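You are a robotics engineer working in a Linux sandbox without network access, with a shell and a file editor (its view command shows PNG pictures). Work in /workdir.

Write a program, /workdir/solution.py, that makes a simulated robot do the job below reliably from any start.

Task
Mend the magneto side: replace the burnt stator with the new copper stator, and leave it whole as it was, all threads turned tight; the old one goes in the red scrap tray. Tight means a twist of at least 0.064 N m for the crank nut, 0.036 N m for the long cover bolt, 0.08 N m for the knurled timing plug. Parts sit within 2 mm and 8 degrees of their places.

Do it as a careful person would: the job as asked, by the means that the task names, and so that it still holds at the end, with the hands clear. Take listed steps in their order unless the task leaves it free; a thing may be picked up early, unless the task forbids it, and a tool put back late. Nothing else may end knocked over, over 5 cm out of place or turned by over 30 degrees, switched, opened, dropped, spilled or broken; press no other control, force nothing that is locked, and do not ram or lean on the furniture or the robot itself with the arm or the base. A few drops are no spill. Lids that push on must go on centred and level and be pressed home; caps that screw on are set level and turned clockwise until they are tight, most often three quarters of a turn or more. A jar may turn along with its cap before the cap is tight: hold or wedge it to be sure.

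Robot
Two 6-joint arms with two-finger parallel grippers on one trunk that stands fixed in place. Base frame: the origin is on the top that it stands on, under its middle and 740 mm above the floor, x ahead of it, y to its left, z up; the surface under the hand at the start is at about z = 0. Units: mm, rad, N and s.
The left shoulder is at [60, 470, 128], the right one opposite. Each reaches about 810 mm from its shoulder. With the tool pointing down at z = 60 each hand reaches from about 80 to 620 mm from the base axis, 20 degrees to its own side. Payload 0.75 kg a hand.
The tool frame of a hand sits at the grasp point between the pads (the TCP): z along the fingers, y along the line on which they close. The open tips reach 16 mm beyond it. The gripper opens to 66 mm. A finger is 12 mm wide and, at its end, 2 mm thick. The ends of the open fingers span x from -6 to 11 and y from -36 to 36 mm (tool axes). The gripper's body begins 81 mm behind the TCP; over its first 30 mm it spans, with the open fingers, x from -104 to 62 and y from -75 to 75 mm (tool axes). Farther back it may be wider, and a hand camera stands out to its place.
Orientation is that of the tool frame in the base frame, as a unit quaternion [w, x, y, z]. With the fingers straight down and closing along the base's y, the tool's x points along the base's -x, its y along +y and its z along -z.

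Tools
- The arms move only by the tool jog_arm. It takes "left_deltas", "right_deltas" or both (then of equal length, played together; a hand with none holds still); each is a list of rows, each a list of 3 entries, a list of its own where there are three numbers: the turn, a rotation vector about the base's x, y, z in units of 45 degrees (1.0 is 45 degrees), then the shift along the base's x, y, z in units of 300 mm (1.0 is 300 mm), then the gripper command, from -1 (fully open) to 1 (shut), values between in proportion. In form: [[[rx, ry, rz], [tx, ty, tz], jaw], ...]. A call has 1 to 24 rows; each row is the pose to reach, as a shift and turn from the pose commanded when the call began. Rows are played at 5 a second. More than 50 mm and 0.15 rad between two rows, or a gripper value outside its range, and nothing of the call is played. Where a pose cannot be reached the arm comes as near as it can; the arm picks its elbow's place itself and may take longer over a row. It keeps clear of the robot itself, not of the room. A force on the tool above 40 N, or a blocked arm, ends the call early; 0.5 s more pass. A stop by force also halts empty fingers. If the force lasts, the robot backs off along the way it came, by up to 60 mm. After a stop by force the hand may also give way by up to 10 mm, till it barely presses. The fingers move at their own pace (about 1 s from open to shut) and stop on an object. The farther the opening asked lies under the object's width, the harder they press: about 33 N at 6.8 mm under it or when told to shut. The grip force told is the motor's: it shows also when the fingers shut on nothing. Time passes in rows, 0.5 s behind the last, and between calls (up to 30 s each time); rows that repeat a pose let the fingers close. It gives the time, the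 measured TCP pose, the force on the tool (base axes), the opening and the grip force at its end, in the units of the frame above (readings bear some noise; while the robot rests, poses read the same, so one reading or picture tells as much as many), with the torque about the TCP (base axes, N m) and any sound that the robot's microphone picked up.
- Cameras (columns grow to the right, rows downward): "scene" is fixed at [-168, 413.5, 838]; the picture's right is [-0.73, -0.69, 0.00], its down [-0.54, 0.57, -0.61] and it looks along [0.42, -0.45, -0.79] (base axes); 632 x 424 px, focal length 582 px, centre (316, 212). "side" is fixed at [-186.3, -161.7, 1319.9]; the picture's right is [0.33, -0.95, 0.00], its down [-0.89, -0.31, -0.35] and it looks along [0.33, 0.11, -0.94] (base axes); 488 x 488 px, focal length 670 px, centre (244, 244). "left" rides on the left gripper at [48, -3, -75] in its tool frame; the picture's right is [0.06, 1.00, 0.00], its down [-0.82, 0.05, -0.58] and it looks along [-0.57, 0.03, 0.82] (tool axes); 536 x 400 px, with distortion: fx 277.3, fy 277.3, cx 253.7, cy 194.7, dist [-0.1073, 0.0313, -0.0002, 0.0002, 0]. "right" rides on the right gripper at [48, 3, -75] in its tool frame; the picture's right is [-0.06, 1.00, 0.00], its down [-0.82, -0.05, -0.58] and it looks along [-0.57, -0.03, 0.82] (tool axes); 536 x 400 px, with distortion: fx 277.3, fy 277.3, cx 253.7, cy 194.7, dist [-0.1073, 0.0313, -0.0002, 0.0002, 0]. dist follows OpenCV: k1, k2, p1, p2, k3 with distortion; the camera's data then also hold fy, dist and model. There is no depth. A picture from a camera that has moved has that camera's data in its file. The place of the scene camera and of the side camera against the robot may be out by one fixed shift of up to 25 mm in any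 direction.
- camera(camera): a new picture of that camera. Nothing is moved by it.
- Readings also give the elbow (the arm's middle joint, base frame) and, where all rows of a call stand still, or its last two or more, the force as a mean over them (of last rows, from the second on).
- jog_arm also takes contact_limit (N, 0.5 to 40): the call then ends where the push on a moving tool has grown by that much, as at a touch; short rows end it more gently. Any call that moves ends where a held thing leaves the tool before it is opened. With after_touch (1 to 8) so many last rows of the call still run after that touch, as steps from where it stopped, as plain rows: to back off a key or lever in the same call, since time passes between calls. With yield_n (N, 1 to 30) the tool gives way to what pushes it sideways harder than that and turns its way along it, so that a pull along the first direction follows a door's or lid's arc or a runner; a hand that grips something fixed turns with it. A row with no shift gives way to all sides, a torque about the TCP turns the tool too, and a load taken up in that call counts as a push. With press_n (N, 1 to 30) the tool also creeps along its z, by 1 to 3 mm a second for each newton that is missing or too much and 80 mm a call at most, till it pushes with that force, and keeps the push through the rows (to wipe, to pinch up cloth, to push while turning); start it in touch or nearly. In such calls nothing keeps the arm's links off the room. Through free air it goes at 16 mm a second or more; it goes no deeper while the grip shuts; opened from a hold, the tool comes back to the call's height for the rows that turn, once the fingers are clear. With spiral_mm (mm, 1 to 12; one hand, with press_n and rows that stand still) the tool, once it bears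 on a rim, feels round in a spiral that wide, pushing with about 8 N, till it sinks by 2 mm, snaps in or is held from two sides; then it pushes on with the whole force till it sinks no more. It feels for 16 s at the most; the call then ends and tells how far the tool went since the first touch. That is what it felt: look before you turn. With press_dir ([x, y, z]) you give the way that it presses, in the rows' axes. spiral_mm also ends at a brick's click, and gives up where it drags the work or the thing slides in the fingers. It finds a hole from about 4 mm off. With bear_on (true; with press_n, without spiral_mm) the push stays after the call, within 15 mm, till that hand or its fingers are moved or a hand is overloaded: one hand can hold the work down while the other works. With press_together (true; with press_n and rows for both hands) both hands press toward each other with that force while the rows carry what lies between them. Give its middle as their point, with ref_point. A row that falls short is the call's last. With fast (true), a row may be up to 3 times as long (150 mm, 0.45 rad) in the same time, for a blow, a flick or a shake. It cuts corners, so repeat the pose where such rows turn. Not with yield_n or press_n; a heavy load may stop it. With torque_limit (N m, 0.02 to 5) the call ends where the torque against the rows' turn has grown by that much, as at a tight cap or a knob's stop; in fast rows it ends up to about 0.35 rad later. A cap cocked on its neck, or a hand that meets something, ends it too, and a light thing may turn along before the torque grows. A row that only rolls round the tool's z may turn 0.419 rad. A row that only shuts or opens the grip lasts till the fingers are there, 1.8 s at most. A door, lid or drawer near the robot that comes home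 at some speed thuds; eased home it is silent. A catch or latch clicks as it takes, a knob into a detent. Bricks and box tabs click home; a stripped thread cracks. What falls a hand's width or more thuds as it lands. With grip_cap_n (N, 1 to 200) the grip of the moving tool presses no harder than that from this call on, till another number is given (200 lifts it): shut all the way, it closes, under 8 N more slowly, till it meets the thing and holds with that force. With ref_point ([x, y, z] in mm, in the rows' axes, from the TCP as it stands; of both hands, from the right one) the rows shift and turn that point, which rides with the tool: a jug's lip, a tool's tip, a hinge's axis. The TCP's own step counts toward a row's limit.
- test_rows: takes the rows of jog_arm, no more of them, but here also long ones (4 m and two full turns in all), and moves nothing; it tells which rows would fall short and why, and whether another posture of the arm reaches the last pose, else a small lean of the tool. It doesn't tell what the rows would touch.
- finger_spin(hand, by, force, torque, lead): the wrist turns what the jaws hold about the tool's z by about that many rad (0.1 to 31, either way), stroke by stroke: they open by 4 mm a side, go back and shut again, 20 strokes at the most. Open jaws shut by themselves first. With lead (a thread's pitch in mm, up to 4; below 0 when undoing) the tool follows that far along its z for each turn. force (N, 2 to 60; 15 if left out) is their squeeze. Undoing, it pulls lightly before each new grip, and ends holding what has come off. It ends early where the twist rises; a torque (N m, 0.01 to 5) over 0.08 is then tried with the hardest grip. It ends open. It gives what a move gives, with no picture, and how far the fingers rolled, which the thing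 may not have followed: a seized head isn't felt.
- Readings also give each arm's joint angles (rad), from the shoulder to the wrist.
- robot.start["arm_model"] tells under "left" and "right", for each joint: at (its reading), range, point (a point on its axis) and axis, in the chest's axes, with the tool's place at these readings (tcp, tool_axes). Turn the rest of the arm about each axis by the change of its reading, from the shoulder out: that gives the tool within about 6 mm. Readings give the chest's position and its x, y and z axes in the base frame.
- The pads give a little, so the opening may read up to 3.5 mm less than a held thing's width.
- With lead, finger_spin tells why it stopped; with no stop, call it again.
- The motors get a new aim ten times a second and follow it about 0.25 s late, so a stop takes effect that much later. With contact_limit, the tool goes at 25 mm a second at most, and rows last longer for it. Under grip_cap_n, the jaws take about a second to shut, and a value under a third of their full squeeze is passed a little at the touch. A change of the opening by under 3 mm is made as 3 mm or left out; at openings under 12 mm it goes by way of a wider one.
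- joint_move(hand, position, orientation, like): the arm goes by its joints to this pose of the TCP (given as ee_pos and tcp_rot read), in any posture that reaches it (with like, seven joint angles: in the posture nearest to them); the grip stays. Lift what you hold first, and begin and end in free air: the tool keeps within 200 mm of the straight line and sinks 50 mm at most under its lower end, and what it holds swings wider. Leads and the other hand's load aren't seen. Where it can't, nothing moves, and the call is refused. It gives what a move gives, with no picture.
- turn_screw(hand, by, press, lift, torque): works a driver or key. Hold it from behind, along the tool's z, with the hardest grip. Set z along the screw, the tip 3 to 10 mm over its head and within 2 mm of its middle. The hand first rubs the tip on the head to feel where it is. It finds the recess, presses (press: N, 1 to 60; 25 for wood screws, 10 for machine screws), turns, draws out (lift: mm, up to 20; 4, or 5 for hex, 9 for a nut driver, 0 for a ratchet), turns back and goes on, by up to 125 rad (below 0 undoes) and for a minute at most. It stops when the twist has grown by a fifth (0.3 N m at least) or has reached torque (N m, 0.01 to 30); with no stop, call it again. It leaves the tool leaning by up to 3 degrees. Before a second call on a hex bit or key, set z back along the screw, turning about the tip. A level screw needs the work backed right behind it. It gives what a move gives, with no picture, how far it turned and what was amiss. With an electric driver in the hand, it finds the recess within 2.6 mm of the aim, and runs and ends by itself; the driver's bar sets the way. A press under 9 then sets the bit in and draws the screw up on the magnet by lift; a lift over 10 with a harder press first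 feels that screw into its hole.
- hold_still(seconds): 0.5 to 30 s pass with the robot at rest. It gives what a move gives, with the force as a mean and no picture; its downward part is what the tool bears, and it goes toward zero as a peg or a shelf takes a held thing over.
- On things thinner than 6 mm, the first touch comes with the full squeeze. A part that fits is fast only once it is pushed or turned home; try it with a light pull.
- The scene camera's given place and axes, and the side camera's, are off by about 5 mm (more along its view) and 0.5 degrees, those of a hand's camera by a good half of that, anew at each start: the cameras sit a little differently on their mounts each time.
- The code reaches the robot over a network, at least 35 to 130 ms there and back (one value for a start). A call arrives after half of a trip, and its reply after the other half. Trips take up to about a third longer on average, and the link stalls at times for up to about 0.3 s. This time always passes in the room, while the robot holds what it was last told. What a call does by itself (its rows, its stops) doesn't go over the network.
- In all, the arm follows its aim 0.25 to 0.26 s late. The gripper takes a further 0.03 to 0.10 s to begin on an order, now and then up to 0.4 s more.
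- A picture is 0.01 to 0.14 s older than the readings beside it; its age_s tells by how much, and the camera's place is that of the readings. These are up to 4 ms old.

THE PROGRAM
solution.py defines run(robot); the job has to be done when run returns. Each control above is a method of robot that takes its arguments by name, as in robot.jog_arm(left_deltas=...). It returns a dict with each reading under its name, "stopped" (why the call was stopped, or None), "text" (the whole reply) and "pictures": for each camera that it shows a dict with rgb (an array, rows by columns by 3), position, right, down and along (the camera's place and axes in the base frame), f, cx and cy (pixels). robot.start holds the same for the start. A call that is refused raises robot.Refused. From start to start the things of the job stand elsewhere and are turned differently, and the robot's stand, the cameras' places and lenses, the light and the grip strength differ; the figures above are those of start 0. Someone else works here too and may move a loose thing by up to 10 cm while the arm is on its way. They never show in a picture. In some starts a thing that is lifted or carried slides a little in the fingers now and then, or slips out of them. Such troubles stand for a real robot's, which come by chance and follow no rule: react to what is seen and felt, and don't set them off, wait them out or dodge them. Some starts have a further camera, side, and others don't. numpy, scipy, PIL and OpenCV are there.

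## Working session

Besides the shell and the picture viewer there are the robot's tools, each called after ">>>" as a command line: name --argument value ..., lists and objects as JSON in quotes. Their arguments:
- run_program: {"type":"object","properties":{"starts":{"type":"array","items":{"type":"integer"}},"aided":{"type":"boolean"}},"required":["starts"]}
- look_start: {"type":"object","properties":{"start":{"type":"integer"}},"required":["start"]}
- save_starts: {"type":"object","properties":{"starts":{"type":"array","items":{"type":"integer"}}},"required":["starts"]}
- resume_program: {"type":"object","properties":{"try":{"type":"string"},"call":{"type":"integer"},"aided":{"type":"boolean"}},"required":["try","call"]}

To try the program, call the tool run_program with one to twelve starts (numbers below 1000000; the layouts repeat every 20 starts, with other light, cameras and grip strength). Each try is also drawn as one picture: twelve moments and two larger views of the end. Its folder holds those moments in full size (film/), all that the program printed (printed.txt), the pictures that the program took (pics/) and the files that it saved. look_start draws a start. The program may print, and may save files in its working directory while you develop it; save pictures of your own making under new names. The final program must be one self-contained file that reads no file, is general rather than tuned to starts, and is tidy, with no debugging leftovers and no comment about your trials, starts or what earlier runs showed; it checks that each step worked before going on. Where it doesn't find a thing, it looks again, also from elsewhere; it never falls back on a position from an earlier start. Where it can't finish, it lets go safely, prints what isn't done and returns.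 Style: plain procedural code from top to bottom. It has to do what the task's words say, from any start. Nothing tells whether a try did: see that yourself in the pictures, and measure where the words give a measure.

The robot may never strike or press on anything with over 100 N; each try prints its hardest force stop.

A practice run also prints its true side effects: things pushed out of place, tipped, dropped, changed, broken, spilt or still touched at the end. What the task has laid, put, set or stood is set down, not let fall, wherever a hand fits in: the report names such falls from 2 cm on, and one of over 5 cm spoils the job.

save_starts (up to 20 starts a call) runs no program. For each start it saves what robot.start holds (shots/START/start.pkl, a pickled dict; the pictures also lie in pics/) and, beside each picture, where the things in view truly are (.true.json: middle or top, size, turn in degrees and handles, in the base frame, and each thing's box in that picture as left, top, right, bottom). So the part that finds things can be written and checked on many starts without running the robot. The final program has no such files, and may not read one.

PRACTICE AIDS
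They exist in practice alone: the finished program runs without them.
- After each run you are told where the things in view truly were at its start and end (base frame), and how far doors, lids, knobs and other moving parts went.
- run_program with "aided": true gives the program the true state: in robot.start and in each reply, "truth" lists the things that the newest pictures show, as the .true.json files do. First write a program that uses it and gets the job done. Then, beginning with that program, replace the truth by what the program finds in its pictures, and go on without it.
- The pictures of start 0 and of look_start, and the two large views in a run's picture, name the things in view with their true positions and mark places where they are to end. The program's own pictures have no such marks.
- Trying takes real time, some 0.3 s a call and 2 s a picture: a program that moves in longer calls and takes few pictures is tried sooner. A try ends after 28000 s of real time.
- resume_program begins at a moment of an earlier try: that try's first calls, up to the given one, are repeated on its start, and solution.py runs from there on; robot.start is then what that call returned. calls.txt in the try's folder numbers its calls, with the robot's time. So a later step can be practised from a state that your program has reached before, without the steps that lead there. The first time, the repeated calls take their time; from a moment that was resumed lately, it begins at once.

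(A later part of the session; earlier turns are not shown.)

```bash
cd /workdir; ls; cat build.sh; wc -l src/*.py; ls runs | tail -5
```

```text
__pycache__
build.sh
dev
pics
runs
shots
solution.py
src
start0
#!/bin/bash
# usage: build.sh [jobfile] [resume-run resume-call]
cd /workdir; job=${1:-src/60_job.py}
{ cat src/[1-5]*.py $job src/90_dev.py; if [ -n "$2" ]; then echo "RESUME = ('$2', $3)"; else echo "RESUME = None"; fi; } > solution.py
python -m py_compile solution.py
   90 src/10_head.py
  283 src/20_arm.py
  297 src/30_vision.py
  146 src/40_calib.py
  103 src/45_bench.py
  269 src/50_parts.py
  106 src/55_threads.py
  161 src/60_job.py
   48 src/90_dev.py
 1503 total
031_start16
032_start16
033_start1
033_start12
033_start5
```

```bash
cd /workdir; cat src/10_head.py src/20_arm.py
```

```text
"""Replace the burnt stator on the magneto side of the engine.

Each arm is first calibrated against the engine with its hand camera. Then the bolts, cover, nut,
washer and flywheel come off and are parked on free bench, the stators are swapped, and all goes
back in reverse order, with the twist of every thread measured.

Places are in the engine's frame: the origin is on the crank axis at the height of the bench, z is
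up and the sprocket lies toward -y. Lengths are in mm; angles are in rad unless said otherwise.
"""
from types import SimpleNamespace as Record

import cv2
import numpy as np

UP = np.array([0.0, 0.0, 1.0])
FLAT = np.array([1.0, 1.0, 0.0])
DOWN = np.diag([-1.0, 1.0, -1.0])
DEG = np.pi / 180

world = Record()


class Stuck(Exception):
    """The job cannot be carried on."""


class Lost(Exception):
    """A part is no longer where it was thought to be, and has to be picked up anew."""


# ---------------------------------------------------------------- geometry

def turn(vector):
    """The rotation matrix of a rotation vector."""
    return cv2.Rodrigues(np.array(vector, float))[0]


def quaternion(R):
    """The unit quaternion [w, x, y, z] of a rotation matrix."""
    skew = [R[2, 1] - R[1, 2], R[0, 2] - R[2, 0], R[1, 0] - R[0, 1]]
    table = np.empty((4, 4))
    table[0, 0] = 1 + np.trace(R)
    table[0, 1:] = table[1:, 0] = skew
    table[1:, 1:] = R + R.T + (1 - np.trace(R)) * np.eye(3)
    row = table[np.argmax(np.diag(table))]
    return row / np.linalg.norm(row) * (1 if row[0] >= 0 else -1)


def turn_vector(R):
    """The rotation vector of a rotation matrix."""
    w, *axis = quaternion(R)
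    size = np.linalg.norm(axis)
    return np.array(axis) * 2 * np.arctan2(size, w) / max(size, 1e-12)


def from_quaternion(wxyz):
    size = np.linalg.norm(wxyz[1:])
    return turn(np.array(wxyz[1:]) * 2 * np.arctan2(size, wxyz[0]) / max(size, 1e-12))


def nearest_rotation(matrix):
    u, _, vt = np.linalg.svd(matrix)
    return u @ vt


def spin(angle):
    return turn(angle * UP)


def heading(vector):
    return np.arctan2(vector[1], vector[0])


def wrap(angle, period=2 * np.pi):
    return (angle + period / 2) % period - period / 2


def polar(radius, degrees, z=0.0):
    return np.array([radius * np.cos(degrees * DEG), radius * np.sin(degrees * DEG), z])


def span(vector):
    """The level length of a vector."""
    return np.hypot(vector[0], vector[1])


def ramp(value, low, high):
    return np.clip((value - low) / (high - low), 0, 1)


# ---------------------------------------------------------------- arm model

JOINTS = [0, 1, 3, 4, 5, 6]
ROLL_END = 2.7
POLE_RADIUS = 24
# Calibration: joint offsets, camera shift, camera turn, give under gravity, shift of the arm.
OFFSETS, LENS_SHIFT, LENS_TURN, GIVE, SHIFT = (slice(a, b) for a, b in ((0, 6), (6, 9), (9, 12), (12, 15), (15, 18)))
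CALIBRATION_SPREAD = np.array([.02, .015, .015, .05, .05, .05] + [3] * 3 + [.005] * 3 + [.015] * 3 + [30, 30, 3])


def make_arm(start, name):
    """All that is kept about one arm, beginning with its nominal model in the base frame."""
    model, picture = start['arm_model'][name], start['pictures'][name]
    chest, middle = nearest_rotation(np.array(start['chest axes']).T), np.array(start['chest position'])
    axes = np.array(model['axis'])[JOINTS] @ chest.T
    tool = from_quaternion(start[name + '_tcp_rot'])
    lens_R, lens_t = camera_place(picture)
    return Record(name=name, side=1 if name == 'left' else -1, zero=np.array(model['at'])[JOINTS],
                  points=np.array(model['point'])[JOINTS] @ chest.T + middle,
                  axes=axes / np.linalg.norm(axes, axis=1)[:, None],
                  tcp=chest @ model['tcp'] + middle, tool=chest @ nearest_rotation(np.array(model['tool_axes']).T),
                  lens_R=tool.T @ lens_R, lens_t=(lens_t - start[name + '_ee_pos']) @ tool,
                  calibration=np.zeros(18), expected=np.zeros(18), spread=CALIBRATION_SPREAD.copy(), views=[],
                  jaw=-1.0, load=0.0, held=None, parked=False)


def forward(arm, q):
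    """The nominal TCP, tool axes and Jacobian in the base frame."""
    R, t, axes, points = np.eye(3), np.zeros(3), [], []
    for axis, point, angle in zip(arm.axes, arm.points, q - arm.zero):
        axes.append(R @ axis)
        points.append(R @ point + t)
        R = R @ turn(axis * angle)
        t = points[-1] - R @ point
    p, axes = R @ arm.tcp + t, np.array(axes)
    return p, R @ arm.tool, np.vstack([np.cross(axes, p - np.array(points)).T, axes.T])


def weight_levers(arm, q):
    """How strongly the hand's weight turns each joint; about 1 at the shoulder of a stretched arm."""
    _, R, J = forward(arm, q)
    return (J[2] + np.cross(J[3:].T, -130 * R[:, 2])[:, 2]) / 500


def joint_errors(arm, q, calibration):
    shoulder, elbow, wrist = calibration[GIVE]
    return calibration[OFFSETS] + weight_levers(arm, q) * [0, shoulder, elbow, wrist, wrist, 0]


def pose(arm, q=None, calibration=None):
    """Where the tool truly is at these readings."""
    q = arm.q if q is None else q
    calibration = arm.calibration if calibration is None else calibration
    p, R, _ = forward(arm, q + joint_errors(arm, q, calibration))
    return (p - world.origin) @ world.axes - calibration[SHIFT], world.axes.T @ R


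def lens_pose(arm, q, calibration):
    p, R = pose(arm, q, calibration)
    return R @ turn(calibration[LENS_TURN]) @ arm.lens_R, p + R @ (arm.lens_t + calibration[LENS_SHIFT])


def readings_for(arm, p, R, near=None):
    """The joint readings at which the tool truly has this pose."""
    p, R = world.axes @ (p + arm.calibration[SHIFT]) + world.origin, world.axes @ R
    q = (arm.q if near is None else near) + arm.calibration[OFFSETS]
    scale = np.array([1 / 300] * 3 + [1] * 3)
    for _ in range(60):
        at, axes, J = forward(arm, q)
        miss, J = np.r_[p - at, turn_vector(R @ axes.T)] * scale, J * scale[:, None]
        if np.abs(miss).max() < 1e-6:
            break
        step = np.linalg.solve(J.T @ J + 1e-6 * np.eye(6), J.T @ miss)
        q = q + step * min(1, 0.3 / np.abs(step).max())
    else:
        raise Stuck(f'the {arm.name} arm cannot reach a place that it needs')
    q = q - joint_errors(arm, q - arm.calibration[OFFSETS], arm.calibration)
    return np.r_[q[:5], wrap(q[5])]


def shoulder(arm):
    return ((arm.points[0] - world.origin) @ world.axes - arm.calibration[SHIFT]) * FLAT


def pole():
    """The foot of the trunk's pole."""
    shifts = [arm.calibration[SHIFT] for arm in world.arms if arm.views] or [np.zeros(3)]
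    return (-world.origin @ world.axes - np.mean(shifts, 0)) * FLAT


def reach(arm, p):
    return span(p - shoulder(arm))


def upright(arm, p, roll=0.0):
    """Tool axes that point straight down at p with the last joint at about this angle."""
    return spin(heading(p - shoulder(arm)) + arm.side * roll - arm.side * arm.calibration[5]) @ DOWN


def roll_for(arm, p, R):
    """The angle of the last joint that tool axes which point about down need at p."""
    return wrap(arm.side * (heading(-R[:, 0]) - heading(p - shoulder(arm))) + arm.calibration[5])


def stretch(arm, p, R):
    """The distance from the shoulder to the wrist, which is about 604 mm with the elbow straight."""
    return np.linalg.norm(p - 196 * R[:, 2] - shoulder(arm) - 128 * UP)


def body_corners(p, R):
    """The outermost points of the gripper's rails, camera and rear box."""
    rows = ((-104, 22), (-70, 22), (-32, 76), (32, 76), (64, 20))
    return np.array([[x, y, -110] for x, half in rows for y in (-half, 0, half)]) @ R.T + p


def clears_pole(p, R):
    return span((body_corners(p, R) - pole()).T).min() > POLE_RADIUS + 14


# ---------------------------------------------------------------- arm control

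def call(control, **arguments):
    """Use a control of the robot and take in the readings that it gives."""
    reply = getattr(world.robot, control)(**arguments)
    if 'left_ee_pos' in reply:
        take_readings(reply)
    return reply


def take_readings(reply):
    """The joint angles read coarsely, so the finer tool pose is used to refine them."""
    trust = np.array([12.0] * 3 + [1000.0] * 3)
    for arm in world.arms:
        q = np.array(reply[arm.name + '_joint angles'])[JOINTS]
        p, R, J = forward(arm, q)
        read = from_quaternion(reply[arm.name + '_tcp_rot'])
        miss, J = np.r_[reply[arm.name + '_ee_pos'] - p, turn_vector(read @ R.T)] * trust, J * trust[:, None]
        arm.q = q + np.linalg.solve(J.T @ J + 2500 ** 2 * np.eye(6), J.T @ miss)
        arm.width = reply[arm.name + '_grip_width']


def play(arm, q):
    """How far a command must lead each joint to move it down and up, and how far the joint sags."""
    levers = weight_levers(arm, q)
    out = -levers[1]
    sag = np.array([0, 15 * out, 8, 0, 0, 0]) / 1000 - levers * arm.load / 300 * [0, 1, 1, 1, 1, 0]
    return np.array([2, 18 * out, 8, 0, 1, 0]) / 1000, np.array([2, 11 * out, 7, 0, 1, 0]) / 1000, sag


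def swing(arm, q):
    """Go to these readings by the joints. This also makes the commanded pose known again."""
    aim = q - play(arm, q)[2]
    p, R, _ = forward(arm, aim)
    call('joint_move', hand=arm.name, position=p.tolist(), orientation=quaternion(R).tolist(),
         like=np.insert(aim, 2, 0).tolist())
    arm.aim, arm.parked = aim, False


def jog(arm, steps, end, **options):
    """Play (turn, shift) steps that end at the joint command `end`. After a stop, relax in place."""
    rows = [[(w / (np.pi / 4)).tolist(), (shift / 300).tolist(), arm.jaw] for w, shift in steps]
    reply = call('jog_arm', **{arm.name + '_deltas': rows}, **options)
    arm.aim, arm.parked = end, False
    if reply['stopped']:
        arm.aim = arm.q
        try:
            swing(arm, arm.q)
        except world.robot.Refused:
            pass
    if arm.held and arm.width < arm.held.widths[0] - 1.5:
        raise Lost(f'the {arm.held.name} left the fingers')
    return reply


def send(arm, aims, **options):
    """Command the joints through these aims, in rows of an allowed length."""
    path, last = [], arm.aim
    for aim in aims:
        (p0, R0, _), (p1, R1, _) = forward(arm, last), forward(arm, aim)
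        count = int(max(np.linalg.norm(p1 - p0) / 46, np.linalg.norm(turn_vector(R1 @ R0.T)) / 0.14)) + 1
        path += [last + (aim - last) * (i + 1) / count for i in range(count)]
        last = aim
    for first in range(0, len(path), 20):
        p0, R0, _ = forward(arm, arm.aim)
        part = path[first:first + 20]
        steps = [(turn_vector(R @ R0.T), p - p0) for p, R, _ in (forward(arm, aim) for aim in part)]
        reply = jog(arm, steps, part[-1], **options)
        if reply['stopped']:
            break
    return reply


def glide(arm, p, R, step=35.0):
    """Move straight to a pose. The commands lead each joint by its friction and end half relaxed."""
    p0, R0 = pose(arm)
    tilt, rolled = np.cross(R0[:, 2], R[:, 2]), readings_for(arm, p, R)[5] - arm.q[5]
    tilt /= np.sinc(np.arccos(min(R0[:, 2] @ R[:, 2], 1)) / np.pi)
    count = int(max(np.linalg.norm(p - p0), 300 * np.linalg.norm(tilt), 300 * abs(rolled)) / step) + 1
    at = q = arm.q
    lead, aims = arm.aim - at + play(arm, at)[2], []
    for share in np.arange(1, count + 1) / count:
        q = readings_for(arm, p0 + (p - p0) * share, turn(tilt * share) @ R0, q)
        q[5] = arm.q[5] + rolled * share
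        down, up, sag = play(arm, q)
        moves = np.abs(q - at) > 0.001
        lead = np.where(moves, np.where(q > at, up, -down), lead / 2)
        at = np.where(moves, q, at)
        aims.append(at + lead - sag)
    return send(arm, aims + [aims[-1], at + lead / 2 - sag])


def settle(arm, p, R, within=0.7, height_within=1.0):
    """Close in on a pose: level errors by the free-running wrist, the rest by the stiffer joints."""
    more, last, bias = np.zeros(6), np.zeros(6), np.zeros(6)
    to_base = np.kron(np.eye(2), world.axes)
    for _ in range(12):
        q, (p0, R0) = arm.q, pose(arm)
        miss = to_base @ np.r_[p - p0, turn_vector(R @ R0.T)]
        if span(miss) < within and abs(miss[2]) < height_within and np.linalg.norm(miss[3:]) < 0.75 * DEG:
            break
        wanted, J = readings_for(arm, p, R) - q, forward(arm, q)[2]
        moves = (np.arange(6) == 0) & (np.abs(wanted) > 0.0015)
        weights = np.array([1, 1, 0, 70, 70, 70])
        rest = miss - J @ (wanted * moves)
        trim = np.linalg.lstsq(J[:, 3:] * weights[:, None], rest * weights, rcond=None)[0]
        rest = rest - J[:, 3:] @ trim
        if abs(rest[2]) > 0.9 * height_within or np.linalg.norm(rest[3:]) > 0.5 * DEG:
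            moves[1:3], trim = np.abs(wanted[1:3]) > 0.001, wanted[3:]
        down, up, sag = play(arm, q)
        more = np.where(moves & (wanted * last > 0), more + 0.002 * (np.abs(wanted) > 0.6 * np.abs(last)), 0)
        last = wanted * moves
        friction = np.maximum(np.where(wanted > 0, up, down) - [.0005, .003, .003, 0, 0, 0], 0)
        lead = np.sign(last) * (friction + more * [0.5, 1, 1, 0, 0, 0])
        goal = q + 0.6 * last + np.r_[0, 0, 0, trim]
        if send(arm, [goal - sag + bias + lead] * 2 + [goal - sag + bias + 0.4 * lead] * 2)['stopped']:
            break
        bias[3:] = np.clip(bias[3:] + 0.25 * np.clip(goal - arm.q, -0.008, 0.008)[3:], -0.006, 0.006)


def go(arm, p, R, **tolerances):
    if not glide(arm, p, R)['stopped']:
        settle(arm, p, R, **tolerances)


def rise(arm, by):
    p, R = pose(arm)
    return glide(arm, p + by * UP, R, 20)


def lower(arm, p, R, depth):
    """Step down until something bears the tool, at most this far below p. Gives the height above p."""
    for z in np.arange(pose(arm)[0][2] - 4, p[2] - depth - 4, -4):
        if glide(arm, p * FLAT + z * UP, R)['stopped'] or pose(arm)[0][2] > z + 4:
            break
    return pose(arm)[0][2] - p[2]


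def press(arm, q, newtons):
    """Lean on the joints from these readings, so that the tool pushes down with about this force."""
    aim = q - play(arm, q)[2] - forward(arm, q)[2][2] * newtons / 150e3
    return send(arm, [arm.aim + (aim - arm.aim) * share for share in (0.3, 0.6, 1, 1, 1)])


def roll(arm, angle, pace=0.4, **options):
    """Turn only the last joint, to this angle."""
    change = angle - arm.aim[5]
    count = int(abs(change) / pace) + 1
    axis, start = forward(arm, arm.aim)[2][3:, 5], arm.aim
    for first in range(0, count, 24):
        rows = range(1, min(24, count - first) + 1)
        steps = [(axis * change * row / count, np.zeros(3)) for row in rows]
        reply = jog(arm, steps, np.r_[start[:5], start[5] + change * (first + rows[-1]) / count], **options)
        if reply['stopped']:
            break
    return reply


def jaws(arm, width, **options):
    """Open the fingers to this width; 0 shuts them."""
    arm.jaw = float(np.clip(1 - width / 33, -1, 1))
    return jog(arm, [(np.zeros(3), np.zeros(3))], arm.aim, **options)
```

```bash
cd /workdir; cat src/30_vision.py
```

```text
# ---------------------------------------------------------------- pictures

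# Edges are sought in three channels: brightness, red against green, yellow against blue.
CHANNELS = np.array([[0.35, 0.5, 0.15], [1.6, -1.6, 0], [0.5, 0.5, -1]], np.float32)
ANY, BRIGHT, DARK = (0, 0, 0), (1, 0, 0), (-1, 0, 0)
BENCH, METAL, BRASS, COPPER, RED, GREEN, YELLOW = range(7)


def camera_place(picture):
    axes = np.array([picture['right'], picture['down'], picture['along']]).T
    return nearest_rotation(axes), np.array(picture['position'], float)


def make_shot(picture, camera, R, t, learn):
    """A picture with its place, its edge channels and, for each material, how well each pixel fits it."""
    rgb = np.array(picture['rgb'], np.float32)
    level = np.log(cv2.GaussianBlur(rgb, (0, 0), 1.0) + 8)
    red, blue = level[..., 0] - level[..., 1], level[..., 2] - level[..., 1]
    greenish = (red + blue < -0.16) & (red < 0.05) & (blue < -0.03) & (level[..., 1] > 4.0)
    tints = world.tints.setdefault(camera, [(-0.1, -0.17)])
    if learn and greenish.sum() > 8000:
        tints += [(np.median(red[greenish]), np.median(blue[greenish]))] * 2
    bench_red, bench_blue = np.median(tints, 0)
    red, blue = red - bench_red, blue - bench_blue
    materials = np.dstack([
        ramp(blue, 0.10, 0.05) * ramp(blue, -0.16, -0.10) * ramp(red, 0.36, 0.26) * ramp(red, -0.25, -0.15),
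        ramp(red + blue, 0.06, 0.15) * ramp(blue, -0.08, -0.02) * ramp(red, 0.45, 0.35),
        ramp(red, 0.04, 0.12) * ramp(red, 0.45, 0.35) * ramp(blue, -0.02, -0.12),
        ramp(red, 0.3, 0.5) * ramp(blue, -0.1, -0.3),
        ramp(red, 0.5, 0.8) * ramp(blue, -0.5, -0.35),
        ramp(red, -0.15, -0.35),
        ramp(red, 0.1, 0.2) * ramp(blue, -0.25, -0.5)]).astype(np.float32)
    return Record(R=R, t=t, focal=np.array([picture['f'], picture.get('fy', picture['f'])]),
                  centre=np.array([picture['cx'], picture['cy']]), dist=picture.get('dist', np.zeros(5)),
                  channels=cv2.GaussianBlur(rgb / 255, (0, 0), 0.7) @ CHANNELS.T, materials=materials,
                  tint=np.dstack([red, blue]).astype(np.float32), clear=np.ones(rgb.shape[:2], np.float32))


def fixed_shot(picture, camera):
    R, t = camera_place(picture)
    return make_shot(picture, camera, world.axes.T @ R, (t - world.origin) @ world.axes, True)


def shoot(arm, learn=False):
    """A picture from a hand."""
    picture = call('camera', camera=arm.name)['pictures'][arm.name]
    shot = make_shot(picture, arm.name, *lens_pose(arm, arm.q, arm.calibration), learn)
    shot.arm, shot.q, shot.width = arm, arm.q, arm.width
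    mask_fingers(shot, *pose(arm), 7 if len(arm.views) > 5 else 21)
    return shot


def mask_fingers(shot, p, R, margin):
    height, width = shot.clear.shape
    for way in (-1, 1):
        inner, outer, along_inner, along_outer = finger_edges(way, shot.width)
        corners = np.array([inner + 60 * along_inner, inner, outer, outer + 38 * along_outer])
        root, *middle, knuckle = project(shot, corners @ R.T + p)
        border = width / 2 + way * width
        outline = [[root[0], height], root, *middle, knuckle, [border, knuckle[1] + way * 18], [border, height]]
        cv2.fillPoly(shot.clear, [np.round(outline).astype(np.int32)], 0)
    shot.clear = cv2.erode(shot.clear, np.ones((margin, margin), np.uint8))


def finger_edges(way, width):
    """A fingertip's far inner and near outer corner and the ways of their edges, in the tool frame."""
    return (np.array([-1.76, way * width / 2, 16]), np.array([8.16, way * (width / 2 + 1.86), 16]),
            np.array([-0.352, way * 0.097, -1]), np.array([0.201, way * 0.435, -1]))


def project(shot, points):
    """The pixels of points; those behind or far beside the camera land outside the picture."""
    seen = (points - shot.t) @ shot.R
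    xy = seen[..., :2] / np.maximum(seen[..., 2:], 1)
    xy /= np.maximum(1, np.linalg.norm(xy, axis=-1, keepdims=True) / 2)
    k1, k2, p1, p2 = shot.dist[:4]
    r2 = (xy ** 2).sum(-1, keepdims=True)
    xy = xy * (1 + k1 * r2 + k2 * r2 ** 2) + 2 * xy[..., :1] * xy[..., 1:] * [p1, p2] + (r2 + 2 * xy ** 2) * [p2, p1]
    return xy * shot.focal + shot.centre


def sample(image, pixels, blend=cv2.INTER_LINEAR):
    """An image's values at these pixels; zero outside it."""
    flat = pixels.reshape(-1, 2).astype(np.float32)
    rows = np.pad(flat, ((0, -len(flat) % 256), (0, 0))).reshape(-1, 256, 2)
    values = cv2.remap(image, rows, None, blend).reshape((-1,) + image.shape[2:])
    return values[:len(flat)].reshape(pixels.shape[:-1] + image.shape[2:])


def level_grid(middle, half, step, z):
    """Points of a level square round a middle, indexed by x and then y."""
    offsets = np.arange(-half, half + 1) * step
    x, y = np.meshgrid(middle[0] + offsets, middle[1] + offsets, indexing='ij')
    return np.dstack([x, y, np.full(x.shape, float(z))])


def search(shot, patches, near, radius, step, yaws, count=1):
    """The likeliest places and yaws, with their scores, of a thing given as (points, material, weight) patches."""
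    half = int(np.ceil(radius / step))
    size, pad = 2 * half + 1, int(max(span(points.T).max() for points, _, _ in patches) / step) + 1
    scores = np.zeros((len(yaws), size, size), np.float32)
    for points, material, weight in patches:
        pixels = project(shot, level_grid(near, half + pad, step, near[2] + points[0, 2]))
        layer = sample((shot.materials[..., material] - 0.4) * shot.clear, pixels)
        layer = cv2.GaussianBlur(layer, (0, 0), 0.7) * weight / len(points)
        for total, yaw in zip(scores, yaws):
            for i, j in np.rint((points @ spin(yaw).T)[:, :2] / step).astype(int) + pad:
                total += layer[i:i + size, j:j + size]
    best, guesses = scores.max(0) / sum(max(0.6 * weight, -0.4 * weight) for _, _, weight in patches), []
    for _ in range(count):
        i, j = np.unravel_index(best.argmax(), best.shape)
        guesses.append(Record(score=best[i, j], R=spin(yaws[scores[:, i, j].argmax()]),
                              t=near + np.array([i - half, j - half, 0]) * step))
        cv2.circle(best, (int(j), int(i)), pad // 2, -1, -1)
    return guesses


def find_edges(shot, points, normals, tangents, contrast, within):
    """For each model point the strongest fitting edge near it: its pixel, its normal, whether seen and found."""
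    pixels = project(shot, points)
    along = project(shot, points + 0.1 * tangents) - pixels
    along /= np.linalg.norm(along, axis=1)[:, None] + 1e-12
    across = along[:, ::-1] * [1, -1]
    across *= np.sign(((project(shot, points + 0.1 * normals) - pixels) * across).sum(1))[:, None]
    offsets = np.arange(-within - 1, within + 1.01, 0.5)
    strips = (pixels[:, None, None] + offsets[:, None, None] * across[:, None, None]
              + np.array([-1.2, 0, 1.2])[:, None] * along[:, None, None])
    profile = sample(shot.channels, strips, cv2.INTER_CUBIC).mean(2)
    fall, offsets = profile[:, :-2] - profile[:, 2:], offsets[1:-1]
    signed = np.maximum(0, np.einsum('nsc,nc->ns', fall, contrast))
    strength = np.where(np.any(contrast, axis=1)[:, None], signed, np.linalg.norm(fall, axis=2))
    peaks = (strength[:, 1:-1] > strength[:, :-2]) & (strength[:, 1:-1] >= strength[:, 2:])
    merit = peaks * strength[:, 1:-1] / (1 + (offsets[1:-1] / within) ** 2)
    k, each = merit.argmax(1) + 1, np.arange(len(points))
    before, peak, after = strength[each, k - 1], strength[each, k], strength[each, k + 1]
    shift = offsets[k] + np.clip(0.25 * (before - after) / np.minimum(before - 2 * peak + after, -1e-9), -0.5, 0.5)
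    edges = pixels + shift[:, None] * across
    inside = np.all((pixels > within + 2) & (pixels < np.array(shot.clear.shape[::-1]) - within - 3), axis=1)
    seen = inside & (sample(shot.clear, pixels) > 0.9)
    return edges, across, seen, seen & (merit.max(1) > 0) & (peak > 0.01) & (sample(shot.clear, edges) > 0.5)


def fit(shot, outline, R0, t0, spread, ranges=(6, 4, 3, 2, 2)):
    """Move a thing from its guessed pose, within the given spread, until its outline lies on the edges."""
    R, t, stiffness = R0, t0, 1 / np.array(spread) ** 2
    for within in ranges:
        points, normals, tangents, contrast = outline((shot.t - t) @ R)
        edges, across, seen, found = find_edges(shot, points @ R.T + t, normals @ R.T, tangents @ R.T, contrast, within)
        for _ in range(3):
            levers = points @ R.T
            pixels = project(shot, levers + t)
            miss = ((pixels - edges) * across).sum(1)
            slope = np.array([((project(shot, levers + t + 0.01 * axis) - pixels) * across).sum(1) / 0.01
                              for axis in np.eye(3)]).T
            J = np.hstack([slope, np.cross(levers, slope)])
            weight = found / (1 + (miss / (within / 3.5)) ** 2) / (within / 3) ** 2
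            information = J.T @ (J * weight[:, None])
            strayed = np.r_[t - t0, turn_vector(R @ R0.T)]
            step = -np.linalg.solve(information + np.diag(stiffness), J.T @ (weight * miss) + stiffness * strayed)
            R, t = turn(step[3:]) @ R, t + step[:3]
    count = int((found & (np.abs(miss) < 1)).sum())
    return Record(R=R, t=t, information=information, count=count, share=count / max(seen.sum(), 1))


# ---------------------------------------------------------------- shapes of the things

def circle(radius, z, count, middle=(0, 0)):
    return np.array([polar(radius, degrees, z) for degrees in np.arange(count) * 360 / count]) + [*middle[:2], 0]


def rim(radius, z, count, contrast=ANY, middle=(0, 0)):
    """Rows of point, outward normal, tangent and contrast for a level circle."""
    normals = circle(1, 0, count)
    return np.hstack([circle(radius, z, count, middle), normals, np.cross(UP, normals), np.tile(contrast, (count, 1))])


def side(a, b, count, contrast=ANY, normal=None):
    """The same for a straight edge, which has the thing on its left unless a normal is given."""
    a, b = np.array(a, float), np.array(b, float)
    tangent = (b - a) / np.linalg.norm(b - a)
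    normal = np.cross(tangent, UP) if normal is None else normal
    return np.array([[*(a + (b - a) * (i + 0.5) / count), *normal, *tangent, *contrast] for i in range(count)])


def facing(rows, eye):
    """For each row, how much its side is turned toward the eye: the sine of that angle."""
    sight = eye - rows[:, :3]
    return (sight * rows[:, 3:6]).sum(1) / np.linalg.norm(sight, axis=1)


def far(rows, eye, slack=0.05):
    return rows[facing(rows, eye) < slack]


def near(rows, eye, slack=0.05):
    return rows[facing(rows, eye) > slack]


def visible(edges, eye, posts=()):
    """Split rows into their four parts, without those that upright posts (x, y, radius, low, high) hide."""
    rows = np.vstack(edges)
    for x, y, radius, low, high in posts:
        sight, off = eye - rows[:, :3], rows[:, :2] - [x, y]
        first, last = (np.clip((z - rows[:, 2]) / sight[:, 2], 0, 1) for z in (low, high))
        share = np.clip(-(off * sight[:, :2]).sum(1) / (sight[:, :2] ** 2).sum(1), first, last)
        rows = rows[(rows[:, 2] > high - 2) | (span((off + share[:, None] * sight[:, :2]).T) > radius)]
    return np.hsplit(rows, 4)


CASE = np.array([(-91.73, 55.82), (-93.71, -60.08), (-73.65, -149.88), (-19.83, -177.96), (61.73, -171.92),
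                 (95.77, -60.16), (91.58, 61.77), (34.38, 99.97), (-30.09, 99.57)])
SWITCH, SPROCKET = (-45, -125), (25, -132)
DOWELS = [(-70.21, 40.44), (64.0, 49.68)]
CASE_POSTS = [(*SPROCKET, 28, 62, 72), (*SPROCKET, 14, 62, 84), (*SWITCH, 11, 52, 71)]
BOLTS = [polar(80, degrees) for degrees in (92, 212, 332)]
CASE_RIM = np.vstack([side([*a, 0], [*b, 0], 4) for a, b in zip(CASE, np.roll(CASE, -1, 0))])
ENGINE_PATCHES = [(CASE_RIM[:, :3] - 10 * CASE_RIM[:, 3:6] + 50 * UP, METAL, 2),
                  (CASE_RIM[:, :3] + 14 * CASE_RIM[:, 3:6] + 35 * UP, METAL, -2),
                  (circle(4, 72, 4, SWITCH), GREEN, 1), (circle(10, 85, 8, SPROCKET), YELLOW, 1)]


def case_edges(eye):
    """The case shows its upper rim on the far side and its lower rim on the near side."""
    edges = [far(rim(9.61, 72.77, 16, (0, -1, 0), SWITCH), eye), far(rim(12.18, 86, 20, (0, 0, 1), SPROCKET), eye),
             rim(6.96, 86.9, 14, (0.3, 0, -1), SPROCKET)]
    edges += [rim(3.75, 53.9, 10, DARK, hole) for hole in ((-75.22, -85.03), (69.85, -98.28), (49.77, -160.24))]
    for a, b in zip(CASE, np.roll(CASE, -1, 0)):
        length = np.linalg.norm(b - a)
        along = (b - a) / length
        outward = np.array([along[1], -along[0]])
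        toward = (eye[:2] - a) @ outward
        if not -8 < toward < 25:
            z, out = (21.9, 1.49 * outward) if toward > 0 else (48.7, 0)
            edges.append(side([*(a + 7 * along + out), z], [*(b - 7 * along + out), z], int(length / 5), (0.3, 1, 0)))
    return edges


def closed_engine_outline(eye):
    edges = case_edges(eye) + [far(rim(68.96, 113.4, 60), eye), rim(14.68, 138.96, 24)]
    posts = [(0, 0, 70, 52, 110), (0, 0, 22, 117, 128), (0, 0, 16, 128, 139)]
    posts += [(*at, 10, 52, 75) for at in DOWELS] + [(*bolt[:2], 9, 52, 124) for bolt in BOLTS]
    return visible(edges + [rim(5.19, 124, 12, ANY, bolt) for bolt in BOLTS], eye, CASE_POSTS + posts)


def open_engine_outline(eye):
    edges = case_edges(eye) + [rim(71.26, 60.35, 60, (0, -1, 0)), rim(66.85, 60.35, 60, (0, 1, 0))]
    edges += [rim(3.25, 59.73, 10, DARK, bolt) for bolt in BOLTS] + [rim(3.32, 70.19, 10, DARK, at) for at in DOWELS]
    return visible(edges, eye, CASE_POSTS + [(0, 0, 51, 56, 82), (0, 0, 15, 82, 110), (58, 0, 12, 50, 78)])


def cover_outline(eye):
    return visible([far(rim(68.96, 53.4, 60), eye), rim(14.68, 78.96, 24)], eye)


def flywheel_outline(eye):
    edges = [rim(49.76, 24.72, 60, (0, 0, 1)), rim(24.02, 27.54, 30, (-0.3, 0, -1))]
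    edges += [rim(2.37, 27.96, 6, BRIGHT, polar(20.06, degrees)) for degrees in range(0, 360, 60)]
    for way in (-1, 1):
        edges += [rim(3.66, 24.72, 12, (-0.5, 0, -1), (way * 33.12, 0)),
                  side([way * 2.13, -31, 24.72], [way * 2.13, -46, 24.72], 12, (0.3, 0, -1), (way, 0, 0))]
    return visible(edges, eye, [(0, 0, 15, 28, 38), (0, 0, 6, 38, 54)])


def stator_outline(eye):
    edges = [rim(16.45, 11.12, 24), rim(21.89, 11.12, 30)]
    edges += [rim(4.68, 12.1, 10, ANY, polar(26.11, degrees)) for degrees in (60, 180, 300)]
    for degrees in range(30, 360, 60):
        R = spin(degrees * DEG)
        for way, radius in ((1, 39.28), (-1, 35.99)):
            edges += [side(R @ [radius, -way * 9, 12.74], R @ [radius, way * 9, 12.74], 7, BRIGHT),
                      side(R @ [25, way * 7.42, 7.83], R @ [34, way * 7.42, 7.83], 4, ANY, R @ [0, way, 0])]
    return visible(edges, eye)


def nut_outline(eye):
    corners = circle(9.94, 11.1, 6)
    edges = [side(a, b, 5) for a, b in zip(corners, np.roll(corners, -1, 0))]
    return visible(edges + [rim(5.32, 11.1, 20, DARK), near(rim(10.65, 0.8, 30), eye)], eye)


def washer_outline(eye):
    metal, hole = (0.1, 1, -0.6), (-0.1, -1, 0.6)
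    edges = [far(rim(12.4, 2.4, 36, metal), eye), near(rim(12.4, 0.3, 36, metal), eye),
             far(rim(5.4, 0.3, 20, hole), eye), near(rim(5.4, 2.4, 20, hole), eye)]
    return visible(edges, eye)


def finger_outline(width):
    edges = []
    for way in (-1, 1):
        inner, outer, along_inner, along_outer = finger_edges(way, width)
        edges += [side(outer + 2 * along_outer, outer + 18 * along_outer, 10, DARK, UP),
                  side(inner + [1, 0, 0], inner + [9, 0, 0], 6, DARK, (0, -way, 0)),
                  side(inner + 2 * along_inner, inner + 25 * along_inner, 10, DARK, (0, -way, 0))]
    return lambda eye: visible(edges, eye)
```

```bash
cd /workdir; cat src/40_calib.py src/45_bench.py
```

```text
# ---------------------------------------------------------------- finding the engine and calibrating the arms

FREE_SIGHT = np.array([-np.sin(15 * DEG), 0, np.cos(15 * DEG)])
# Views of the engine: the point looked at, the distance, the roll and the outward lean in degrees.
CALIBRATION_VIEWS = [((0, -40, 60), 330, 0, 10), ((0, -20, 60), 300, -0.6, 30), ((5, -30, 60), 280, -1.3, 0),
                     ((5, -30, 60), 280, 1.3, 0), ((10, -50, 60), 230, 0.6, 0), ((0, -10, 60), 240, 2.6, 0),
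                     ((0, -10, 60), 240, -2.6, 0)]


def overlook(arm, degrees, radius=240, z=320):
    """Swing to a high place on the arm's own side, at this bearing from straight ahead toward the middle."""
    p = shoulder(arm) + polar(radius, -arm.side * degrees, z) @ world.axes
    swing(arm, readings_for(arm, p, upright(arm, p)))


def leaning(arm, p, R):
    """These tool axes, leant outward as far as it takes to keep the elbow well bent at p."""
    across = np.cross(UP, p - shoulder(arm)) / reach(arm, p)
    for degrees in range(0, 60, 2):
        leant = turn(-across * degrees * DEG) @ R
        if stretch(arm, p, leant) < 570:
            break
    return leant


def view_pose(arm, target, distance, angle, lean=0):
    """A tool pose whose camera sees the target in the part of its picture that is free of the fingers."""
    across = np.cross(UP, target - shoulder(arm)) / reach(arm, target)
    for degrees in range(lean, 60, 2):
        R = turn(-across * degrees * DEG) @ upright(arm, target, angle)
        p = target - R @ (distance * FREE_SIGHT + arm.lens_t)
        if np.allclose(leaning(arm, p, R), R):
            break
    return p, R


def engine_in(shot, near, radius, yaws):
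    """The closed engine in a picture whose own place is known only roughly."""
    guess = search(shot, ENGINE_PATCHES, near, radius, 4, yaws * DEG)[0]
    scale = shot.focal[0] / np.linalg.norm(shot.t - guess.t)
    spread, ranges = [15, 15, 15] + [0.01 if scale < 0.85 else 0.06] * 2 + [0.06], (8, 6, 4, 3, 2, 2)
    fits = [fit(shot, closed_engine_outline, spin(degrees * DEG) @ guess.R, guess.t + z * UP, spread, ranges)
            for degrees in (-4, 0, 4) for z in (0, 10)]
    return max(fits, key=lambda found: found.count)


def find_engine(start):
    """Set the frame of all places on the engine, from the first picture that shows it."""
    def pictures():
        yield from (fixed_shot(picture, name) for name, picture in start['pictures'].items() if 'dist' not in picture)
        for arm in world.arms:
            overlook(arm, 0)
        yield fixed_shot(call('camera', camera='scene')['pictures']['scene'], 'scene')
        for arm in world.arms:
            for degrees in (40, 70):
                overlook(arm, degrees, 400)
                yield shoot(arm, True)
            overlook(arm, 0)

    for shot in pictures():
        found = engine_in(shot, np.array([250.0, 0, 0]), 250, np.arange(0, 360, 3))
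        if found.share > 0.75 and found.count > 100:
            world.origin, world.axes = found.t * FLAT, spin(heading(found.R[:, 0]))
            return
    raise Stuck('the engine was not found')


def sight_engine(arm):
    """Take a picture, fit the engine in it and let that improve the arm's calibration. None if it does not fit."""
    shot = shoot(arm, len(arm.views) < 6)
    guess, spread = Record(R=np.eye(3), t=np.zeros(3)), [5] * 3 + [0.03] * 3
    if len(arm.views) < 4:
        guess = engine_in(shot, np.zeros(3), 90, np.arange(-12, 13, 2))
    found = fit(shot, world.outline, guess.R, guess.t, spread, (5, 3, 2, 2))
    note('sight', arm.name, len(arm.views), found.count, round(found.share, 2), found.t, turn_vector(found.R) / DEG)
    if found.count < 45 or found.share < 0.55:
        return None
    doubt = np.linalg.inv(found.information + np.diag(1 / np.array(spread) ** 2)) * 2
    whitener = np.linalg.inv(np.linalg.cholesky(doubt + np.diag([0.25 ** 2] * 3 + [0.0012 ** 2] * 3)))
    arm.views.append((arm.q, shot.R.T @ found.R, (found.t - shot.t) @ shot.R, whitener))
    recalibrate(arm)
    return shot


def recalibrate(arm):
    """Find the calibration with which all views, and above all the newest, put the engine at the origin."""
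    def misses(calibration):
        rows = []
        for q, R_seen, t_seen, whitener in arm.views:
            R, t = lens_pose(arm, q, calibration)
            rows.append(whitener @ np.r_[R @ t_seen + t, turn_vector(R @ R_seen)])
        return np.array(rows)

    for round_ in range(4):
        miss = misses(arm.calibration)
        J = np.array([(misses(arm.calibration + 1e-4 * step) - miss).ravel() / 1e-4 for step in np.diag(arm.spread)]).T
        weight = np.repeat(1 / (1 + (miss ** 2).sum(1) / 25 * (round_ > 0)), 6)
        weight[-6:] *= max(1, len(miss) / 3)
        strayed = (arm.calibration - arm.expected) / arm.spread
        step = np.linalg.solve(J.T @ (J * weight[:, None]) + np.eye(18), J.T @ (weight * miss.ravel()) + strayed)
        arm.calibration = arm.calibration - step * arm.spread


def measure_fingers(arm, shots):
    """Views of the engine do not tell how far the fingertips lie before the camera; their own edges do."""
    shifts = []
    for shot in shots:
        shot = Record(**{**vars(shot), 'clear': np.ones_like(shot.clear)})
        shot.R, shot.t = turn(arm.calibration[LENS_TURN]) @ arm.lens_R, arm.lens_t + arm.calibration[LENS_SHIFT]
        fits = [fit(shot, finger_outline(shot.width), np.eye(3), z * UP, [0.5, 0.5, 4] + [1e-4] * 3, (5, 3, 2))
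                for z in (-5, 0, 5)]
        best = max(fits, key=lambda found: found.count)
        if best.share > 0.6:
            shifts.append(best.t)
    note('fingers', arm.name, len(shifts), np.median(shifts, 0), np.std(shifts, 0))
    if not shifts:
        raise Stuck(f'the {arm.name} camera does not show its fingers')
    arm.expected[8], arm.spread[8] = arm.calibration[8] - np.median(shifts, 0)[2], 0.05
    recalibrate(arm)


def calibrate(arm):
    """Look at the engine from several sides until the arm's errors are known. Gives the pictures."""
    shots = []
    for attempt in range(2):
        for target, distance, angle, lean in CALIBRATION_VIEWS:
            p, R = view_pose(arm, np.array(target) + attempt * 20 * UP, distance, angle, lean)
            if clears_pole(p, R):
                swing(arm, readings_for(arm, p, R))
                shots.append(sight_engine(arm))
        shots = [shot for shot in shots if shot]
        if len(shots) >= 6:
            measure_fingers(arm, shots)
            return shots
    raise Stuck(f'the {arm.name} camera does not get a clear view of the engine')


def begin(robot):
    world.robot, world.tints, world.outline = robot, {}, closed_engine_outline
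    world.origin, world.axes = np.zeros(3), np.eye(3)
    world.arms = [make_arm(robot.start, name) for name in ('left', 'right')]
    take_readings(robot.start)
    for arm in world.arms:
        swing(arm, arm.q)


# ---------------------------------------------------------------- the bench, and ways across it

CELL, CELLS = 5, 150
GRID = level_grid(np.zeros(2), CELLS, CELL, 0)


def distance_from(mask):
    return cv2.distanceTransform((~mask).astype(np.uint8), cv2.DIST_L2, 5) * CELL


def around(middle):
    """The distance of each cell of the map from a place."""
    return span((GRID - middle).T).T


def map_bench(shots):
    """Map how far each place lies from any thing (room) and from tall things (headroom)."""
    tint, weight = 0, 1e-9
    for shot in shots:
        shot.R, shot.t = lens_pose(shot.arm, shot.q, shot.arm.calibration)
        pixels = project(shot, GRID)
        share = sample(shot.clear, pixels) * (shot.t[2] / np.linalg.norm(GRID - shot.t, axis=2)) ** 10
        tint, weight = tint + sample(shot.tint, pixels) * share[..., None], weight + share
    red, blue = cv2.GaussianBlur(tint / weight[..., None], (0, 0), 1).transpose(2, 0, 1)
    grey = (blue + 0.25 * red > 0.06) | (weight < 1e-3)
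    engine = cv2.fillPoly(np.zeros(red.shape, np.uint8), [np.int32(CASE[:, ::-1] / CELL + CELLS + 0.5)], 1) > 0
    bases = np.any([around(shoulder(arm)) < 110 for arm in world.arms], 0)
    ahead = (GRID - pole()) @ world.axes[0] > 40
    large = distance_from(~(grey & ahead & (distance_from(engine) > 20))) > 45
    tall = (distance_from(large) < 46) | bases | (around(pole()) < POLE_RADIUS)
    world.stains, world.headroom = cv2.GaussianBlur(red, (0, 0), 4), distance_from(tall)
    world.room = distance_from(grey | (red - 0.5 * blue > 0.24) | (distance_from(engine) < 10) | tall)


def headroom(points):
    return sample(world.headroom, points[..., 1::-1] / CELL + CELLS)


def choose_spots(arm, parts):
    """Give each part a place on the bench with room for it, for the fingers and for the gripper's body."""
    margin = np.minimum(world.headroom - 115, 480 - around(shoulder(arm)))
    for i, part in enumerate(parts):
        fits = np.minimum(margin, world.room - max(part.radius + 10, 50))
        for other in parts[:i]:
            fits = np.minimum(fits, around(other.spot) - other.radius - max(part.radius + 25, 30 + 0.6 * other.top))
        merit = np.minimum(fits, 25) - 0.02 * around(np.zeros(3)) - 40 * np.maximum(world.stains, 0)
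        best = np.unravel_index(merit.argmax(), merit.shape)
        note('spot', part.name, GRID[best], fits[best])
        if fits[best] < -10:
            raise Stuck(f'there is no room on the bench for the {part.name}')
        part.spot = GRID[best]


def detour(arm, start, end):
    """The places to pass between two places so as to keep away from tall things: none or one."""
    def cost(*places):
        legs = [(np.linspace(a, b, 20), span(b - a)) for a, b in zip(places, places[1:])]
        return sum(length * np.mean(1 + (np.maximum(135 - headroom(leg), 0) / 15) ** 2) for leg, length in legs)

    limit = max(reach(arm, start), reach(arm, end))
    ways = [[via] for via in level_grid((start + end) / 2, 4, 40, end[2]).reshape(-1, 3) if 200 < reach(arm, via) < limit]
    return min([[]] + ways, key=lambda way: cost(start, *way, end) + 60 * len(way))


def travel(arm, p, R):
    """Rise above all low things, cross over to a pose and come down to it."""
    for other in world.arms:
        if other is not arm:
            park(other)
    here, axes = pose(arm)
    if span(p - here) > 12:
        z = 128 + arm.held.grip.p[2] if arm.held else 180
        if here[2] < z - 10:
            glide(arm, here * FLAT + z * UP, leaning(arm, here * FLAT + z * UP, axes), 25)
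        above = p * FLAT + max(z, p[2]) * UP
        rolled = readings_for(arm, p, R)[5]
        for via in detour(arm, pose(arm)[0], above):
            glide(arm, via, leaning(arm, via, upright(arm, via, rolled)))
        if above[2] > p[2] + 10:
            glide(arm, above, leaning(arm, above, R))
    glide(arm, p, R)


def park(arm):
    if not arm.parked:
        p = shoulder(arm) + polar(240, 0, 320) @ world.axes
        here, axes = pose(arm)
        if here[2] < 170:
            glide(arm, here * FLAT + 180 * UP, leaning(arm, here * FLAT + 180 * UP, axes), 25)
        for via in detour(arm, pose(arm)[0], p) + [p]:
            glide(arm, via, leaning(arm, via, upright(arm, via)), 45)
        arm.parked = True


def look_at(arm, target, distance, angle=0.0):
    """A picture of a place from above, or None if tall things leave no room for the hand there."""
    for more in (0, 0.8, -0.8, 1.6, -1.6, 2.4, -2.4):
        p, R = view_pose(arm, target, distance, np.clip(angle + more, -ROLL_END, ROLL_END))
        fits = headroom(body_corners(p, R)).min() > 10 or p[2] > 300 and clears_pole(p, R)
        if fits and reach(arm, p) > 150 and stretch(arm, p, R) < 590:
            travel(arm, p, R)
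            return shoot(arm)
    return None
```

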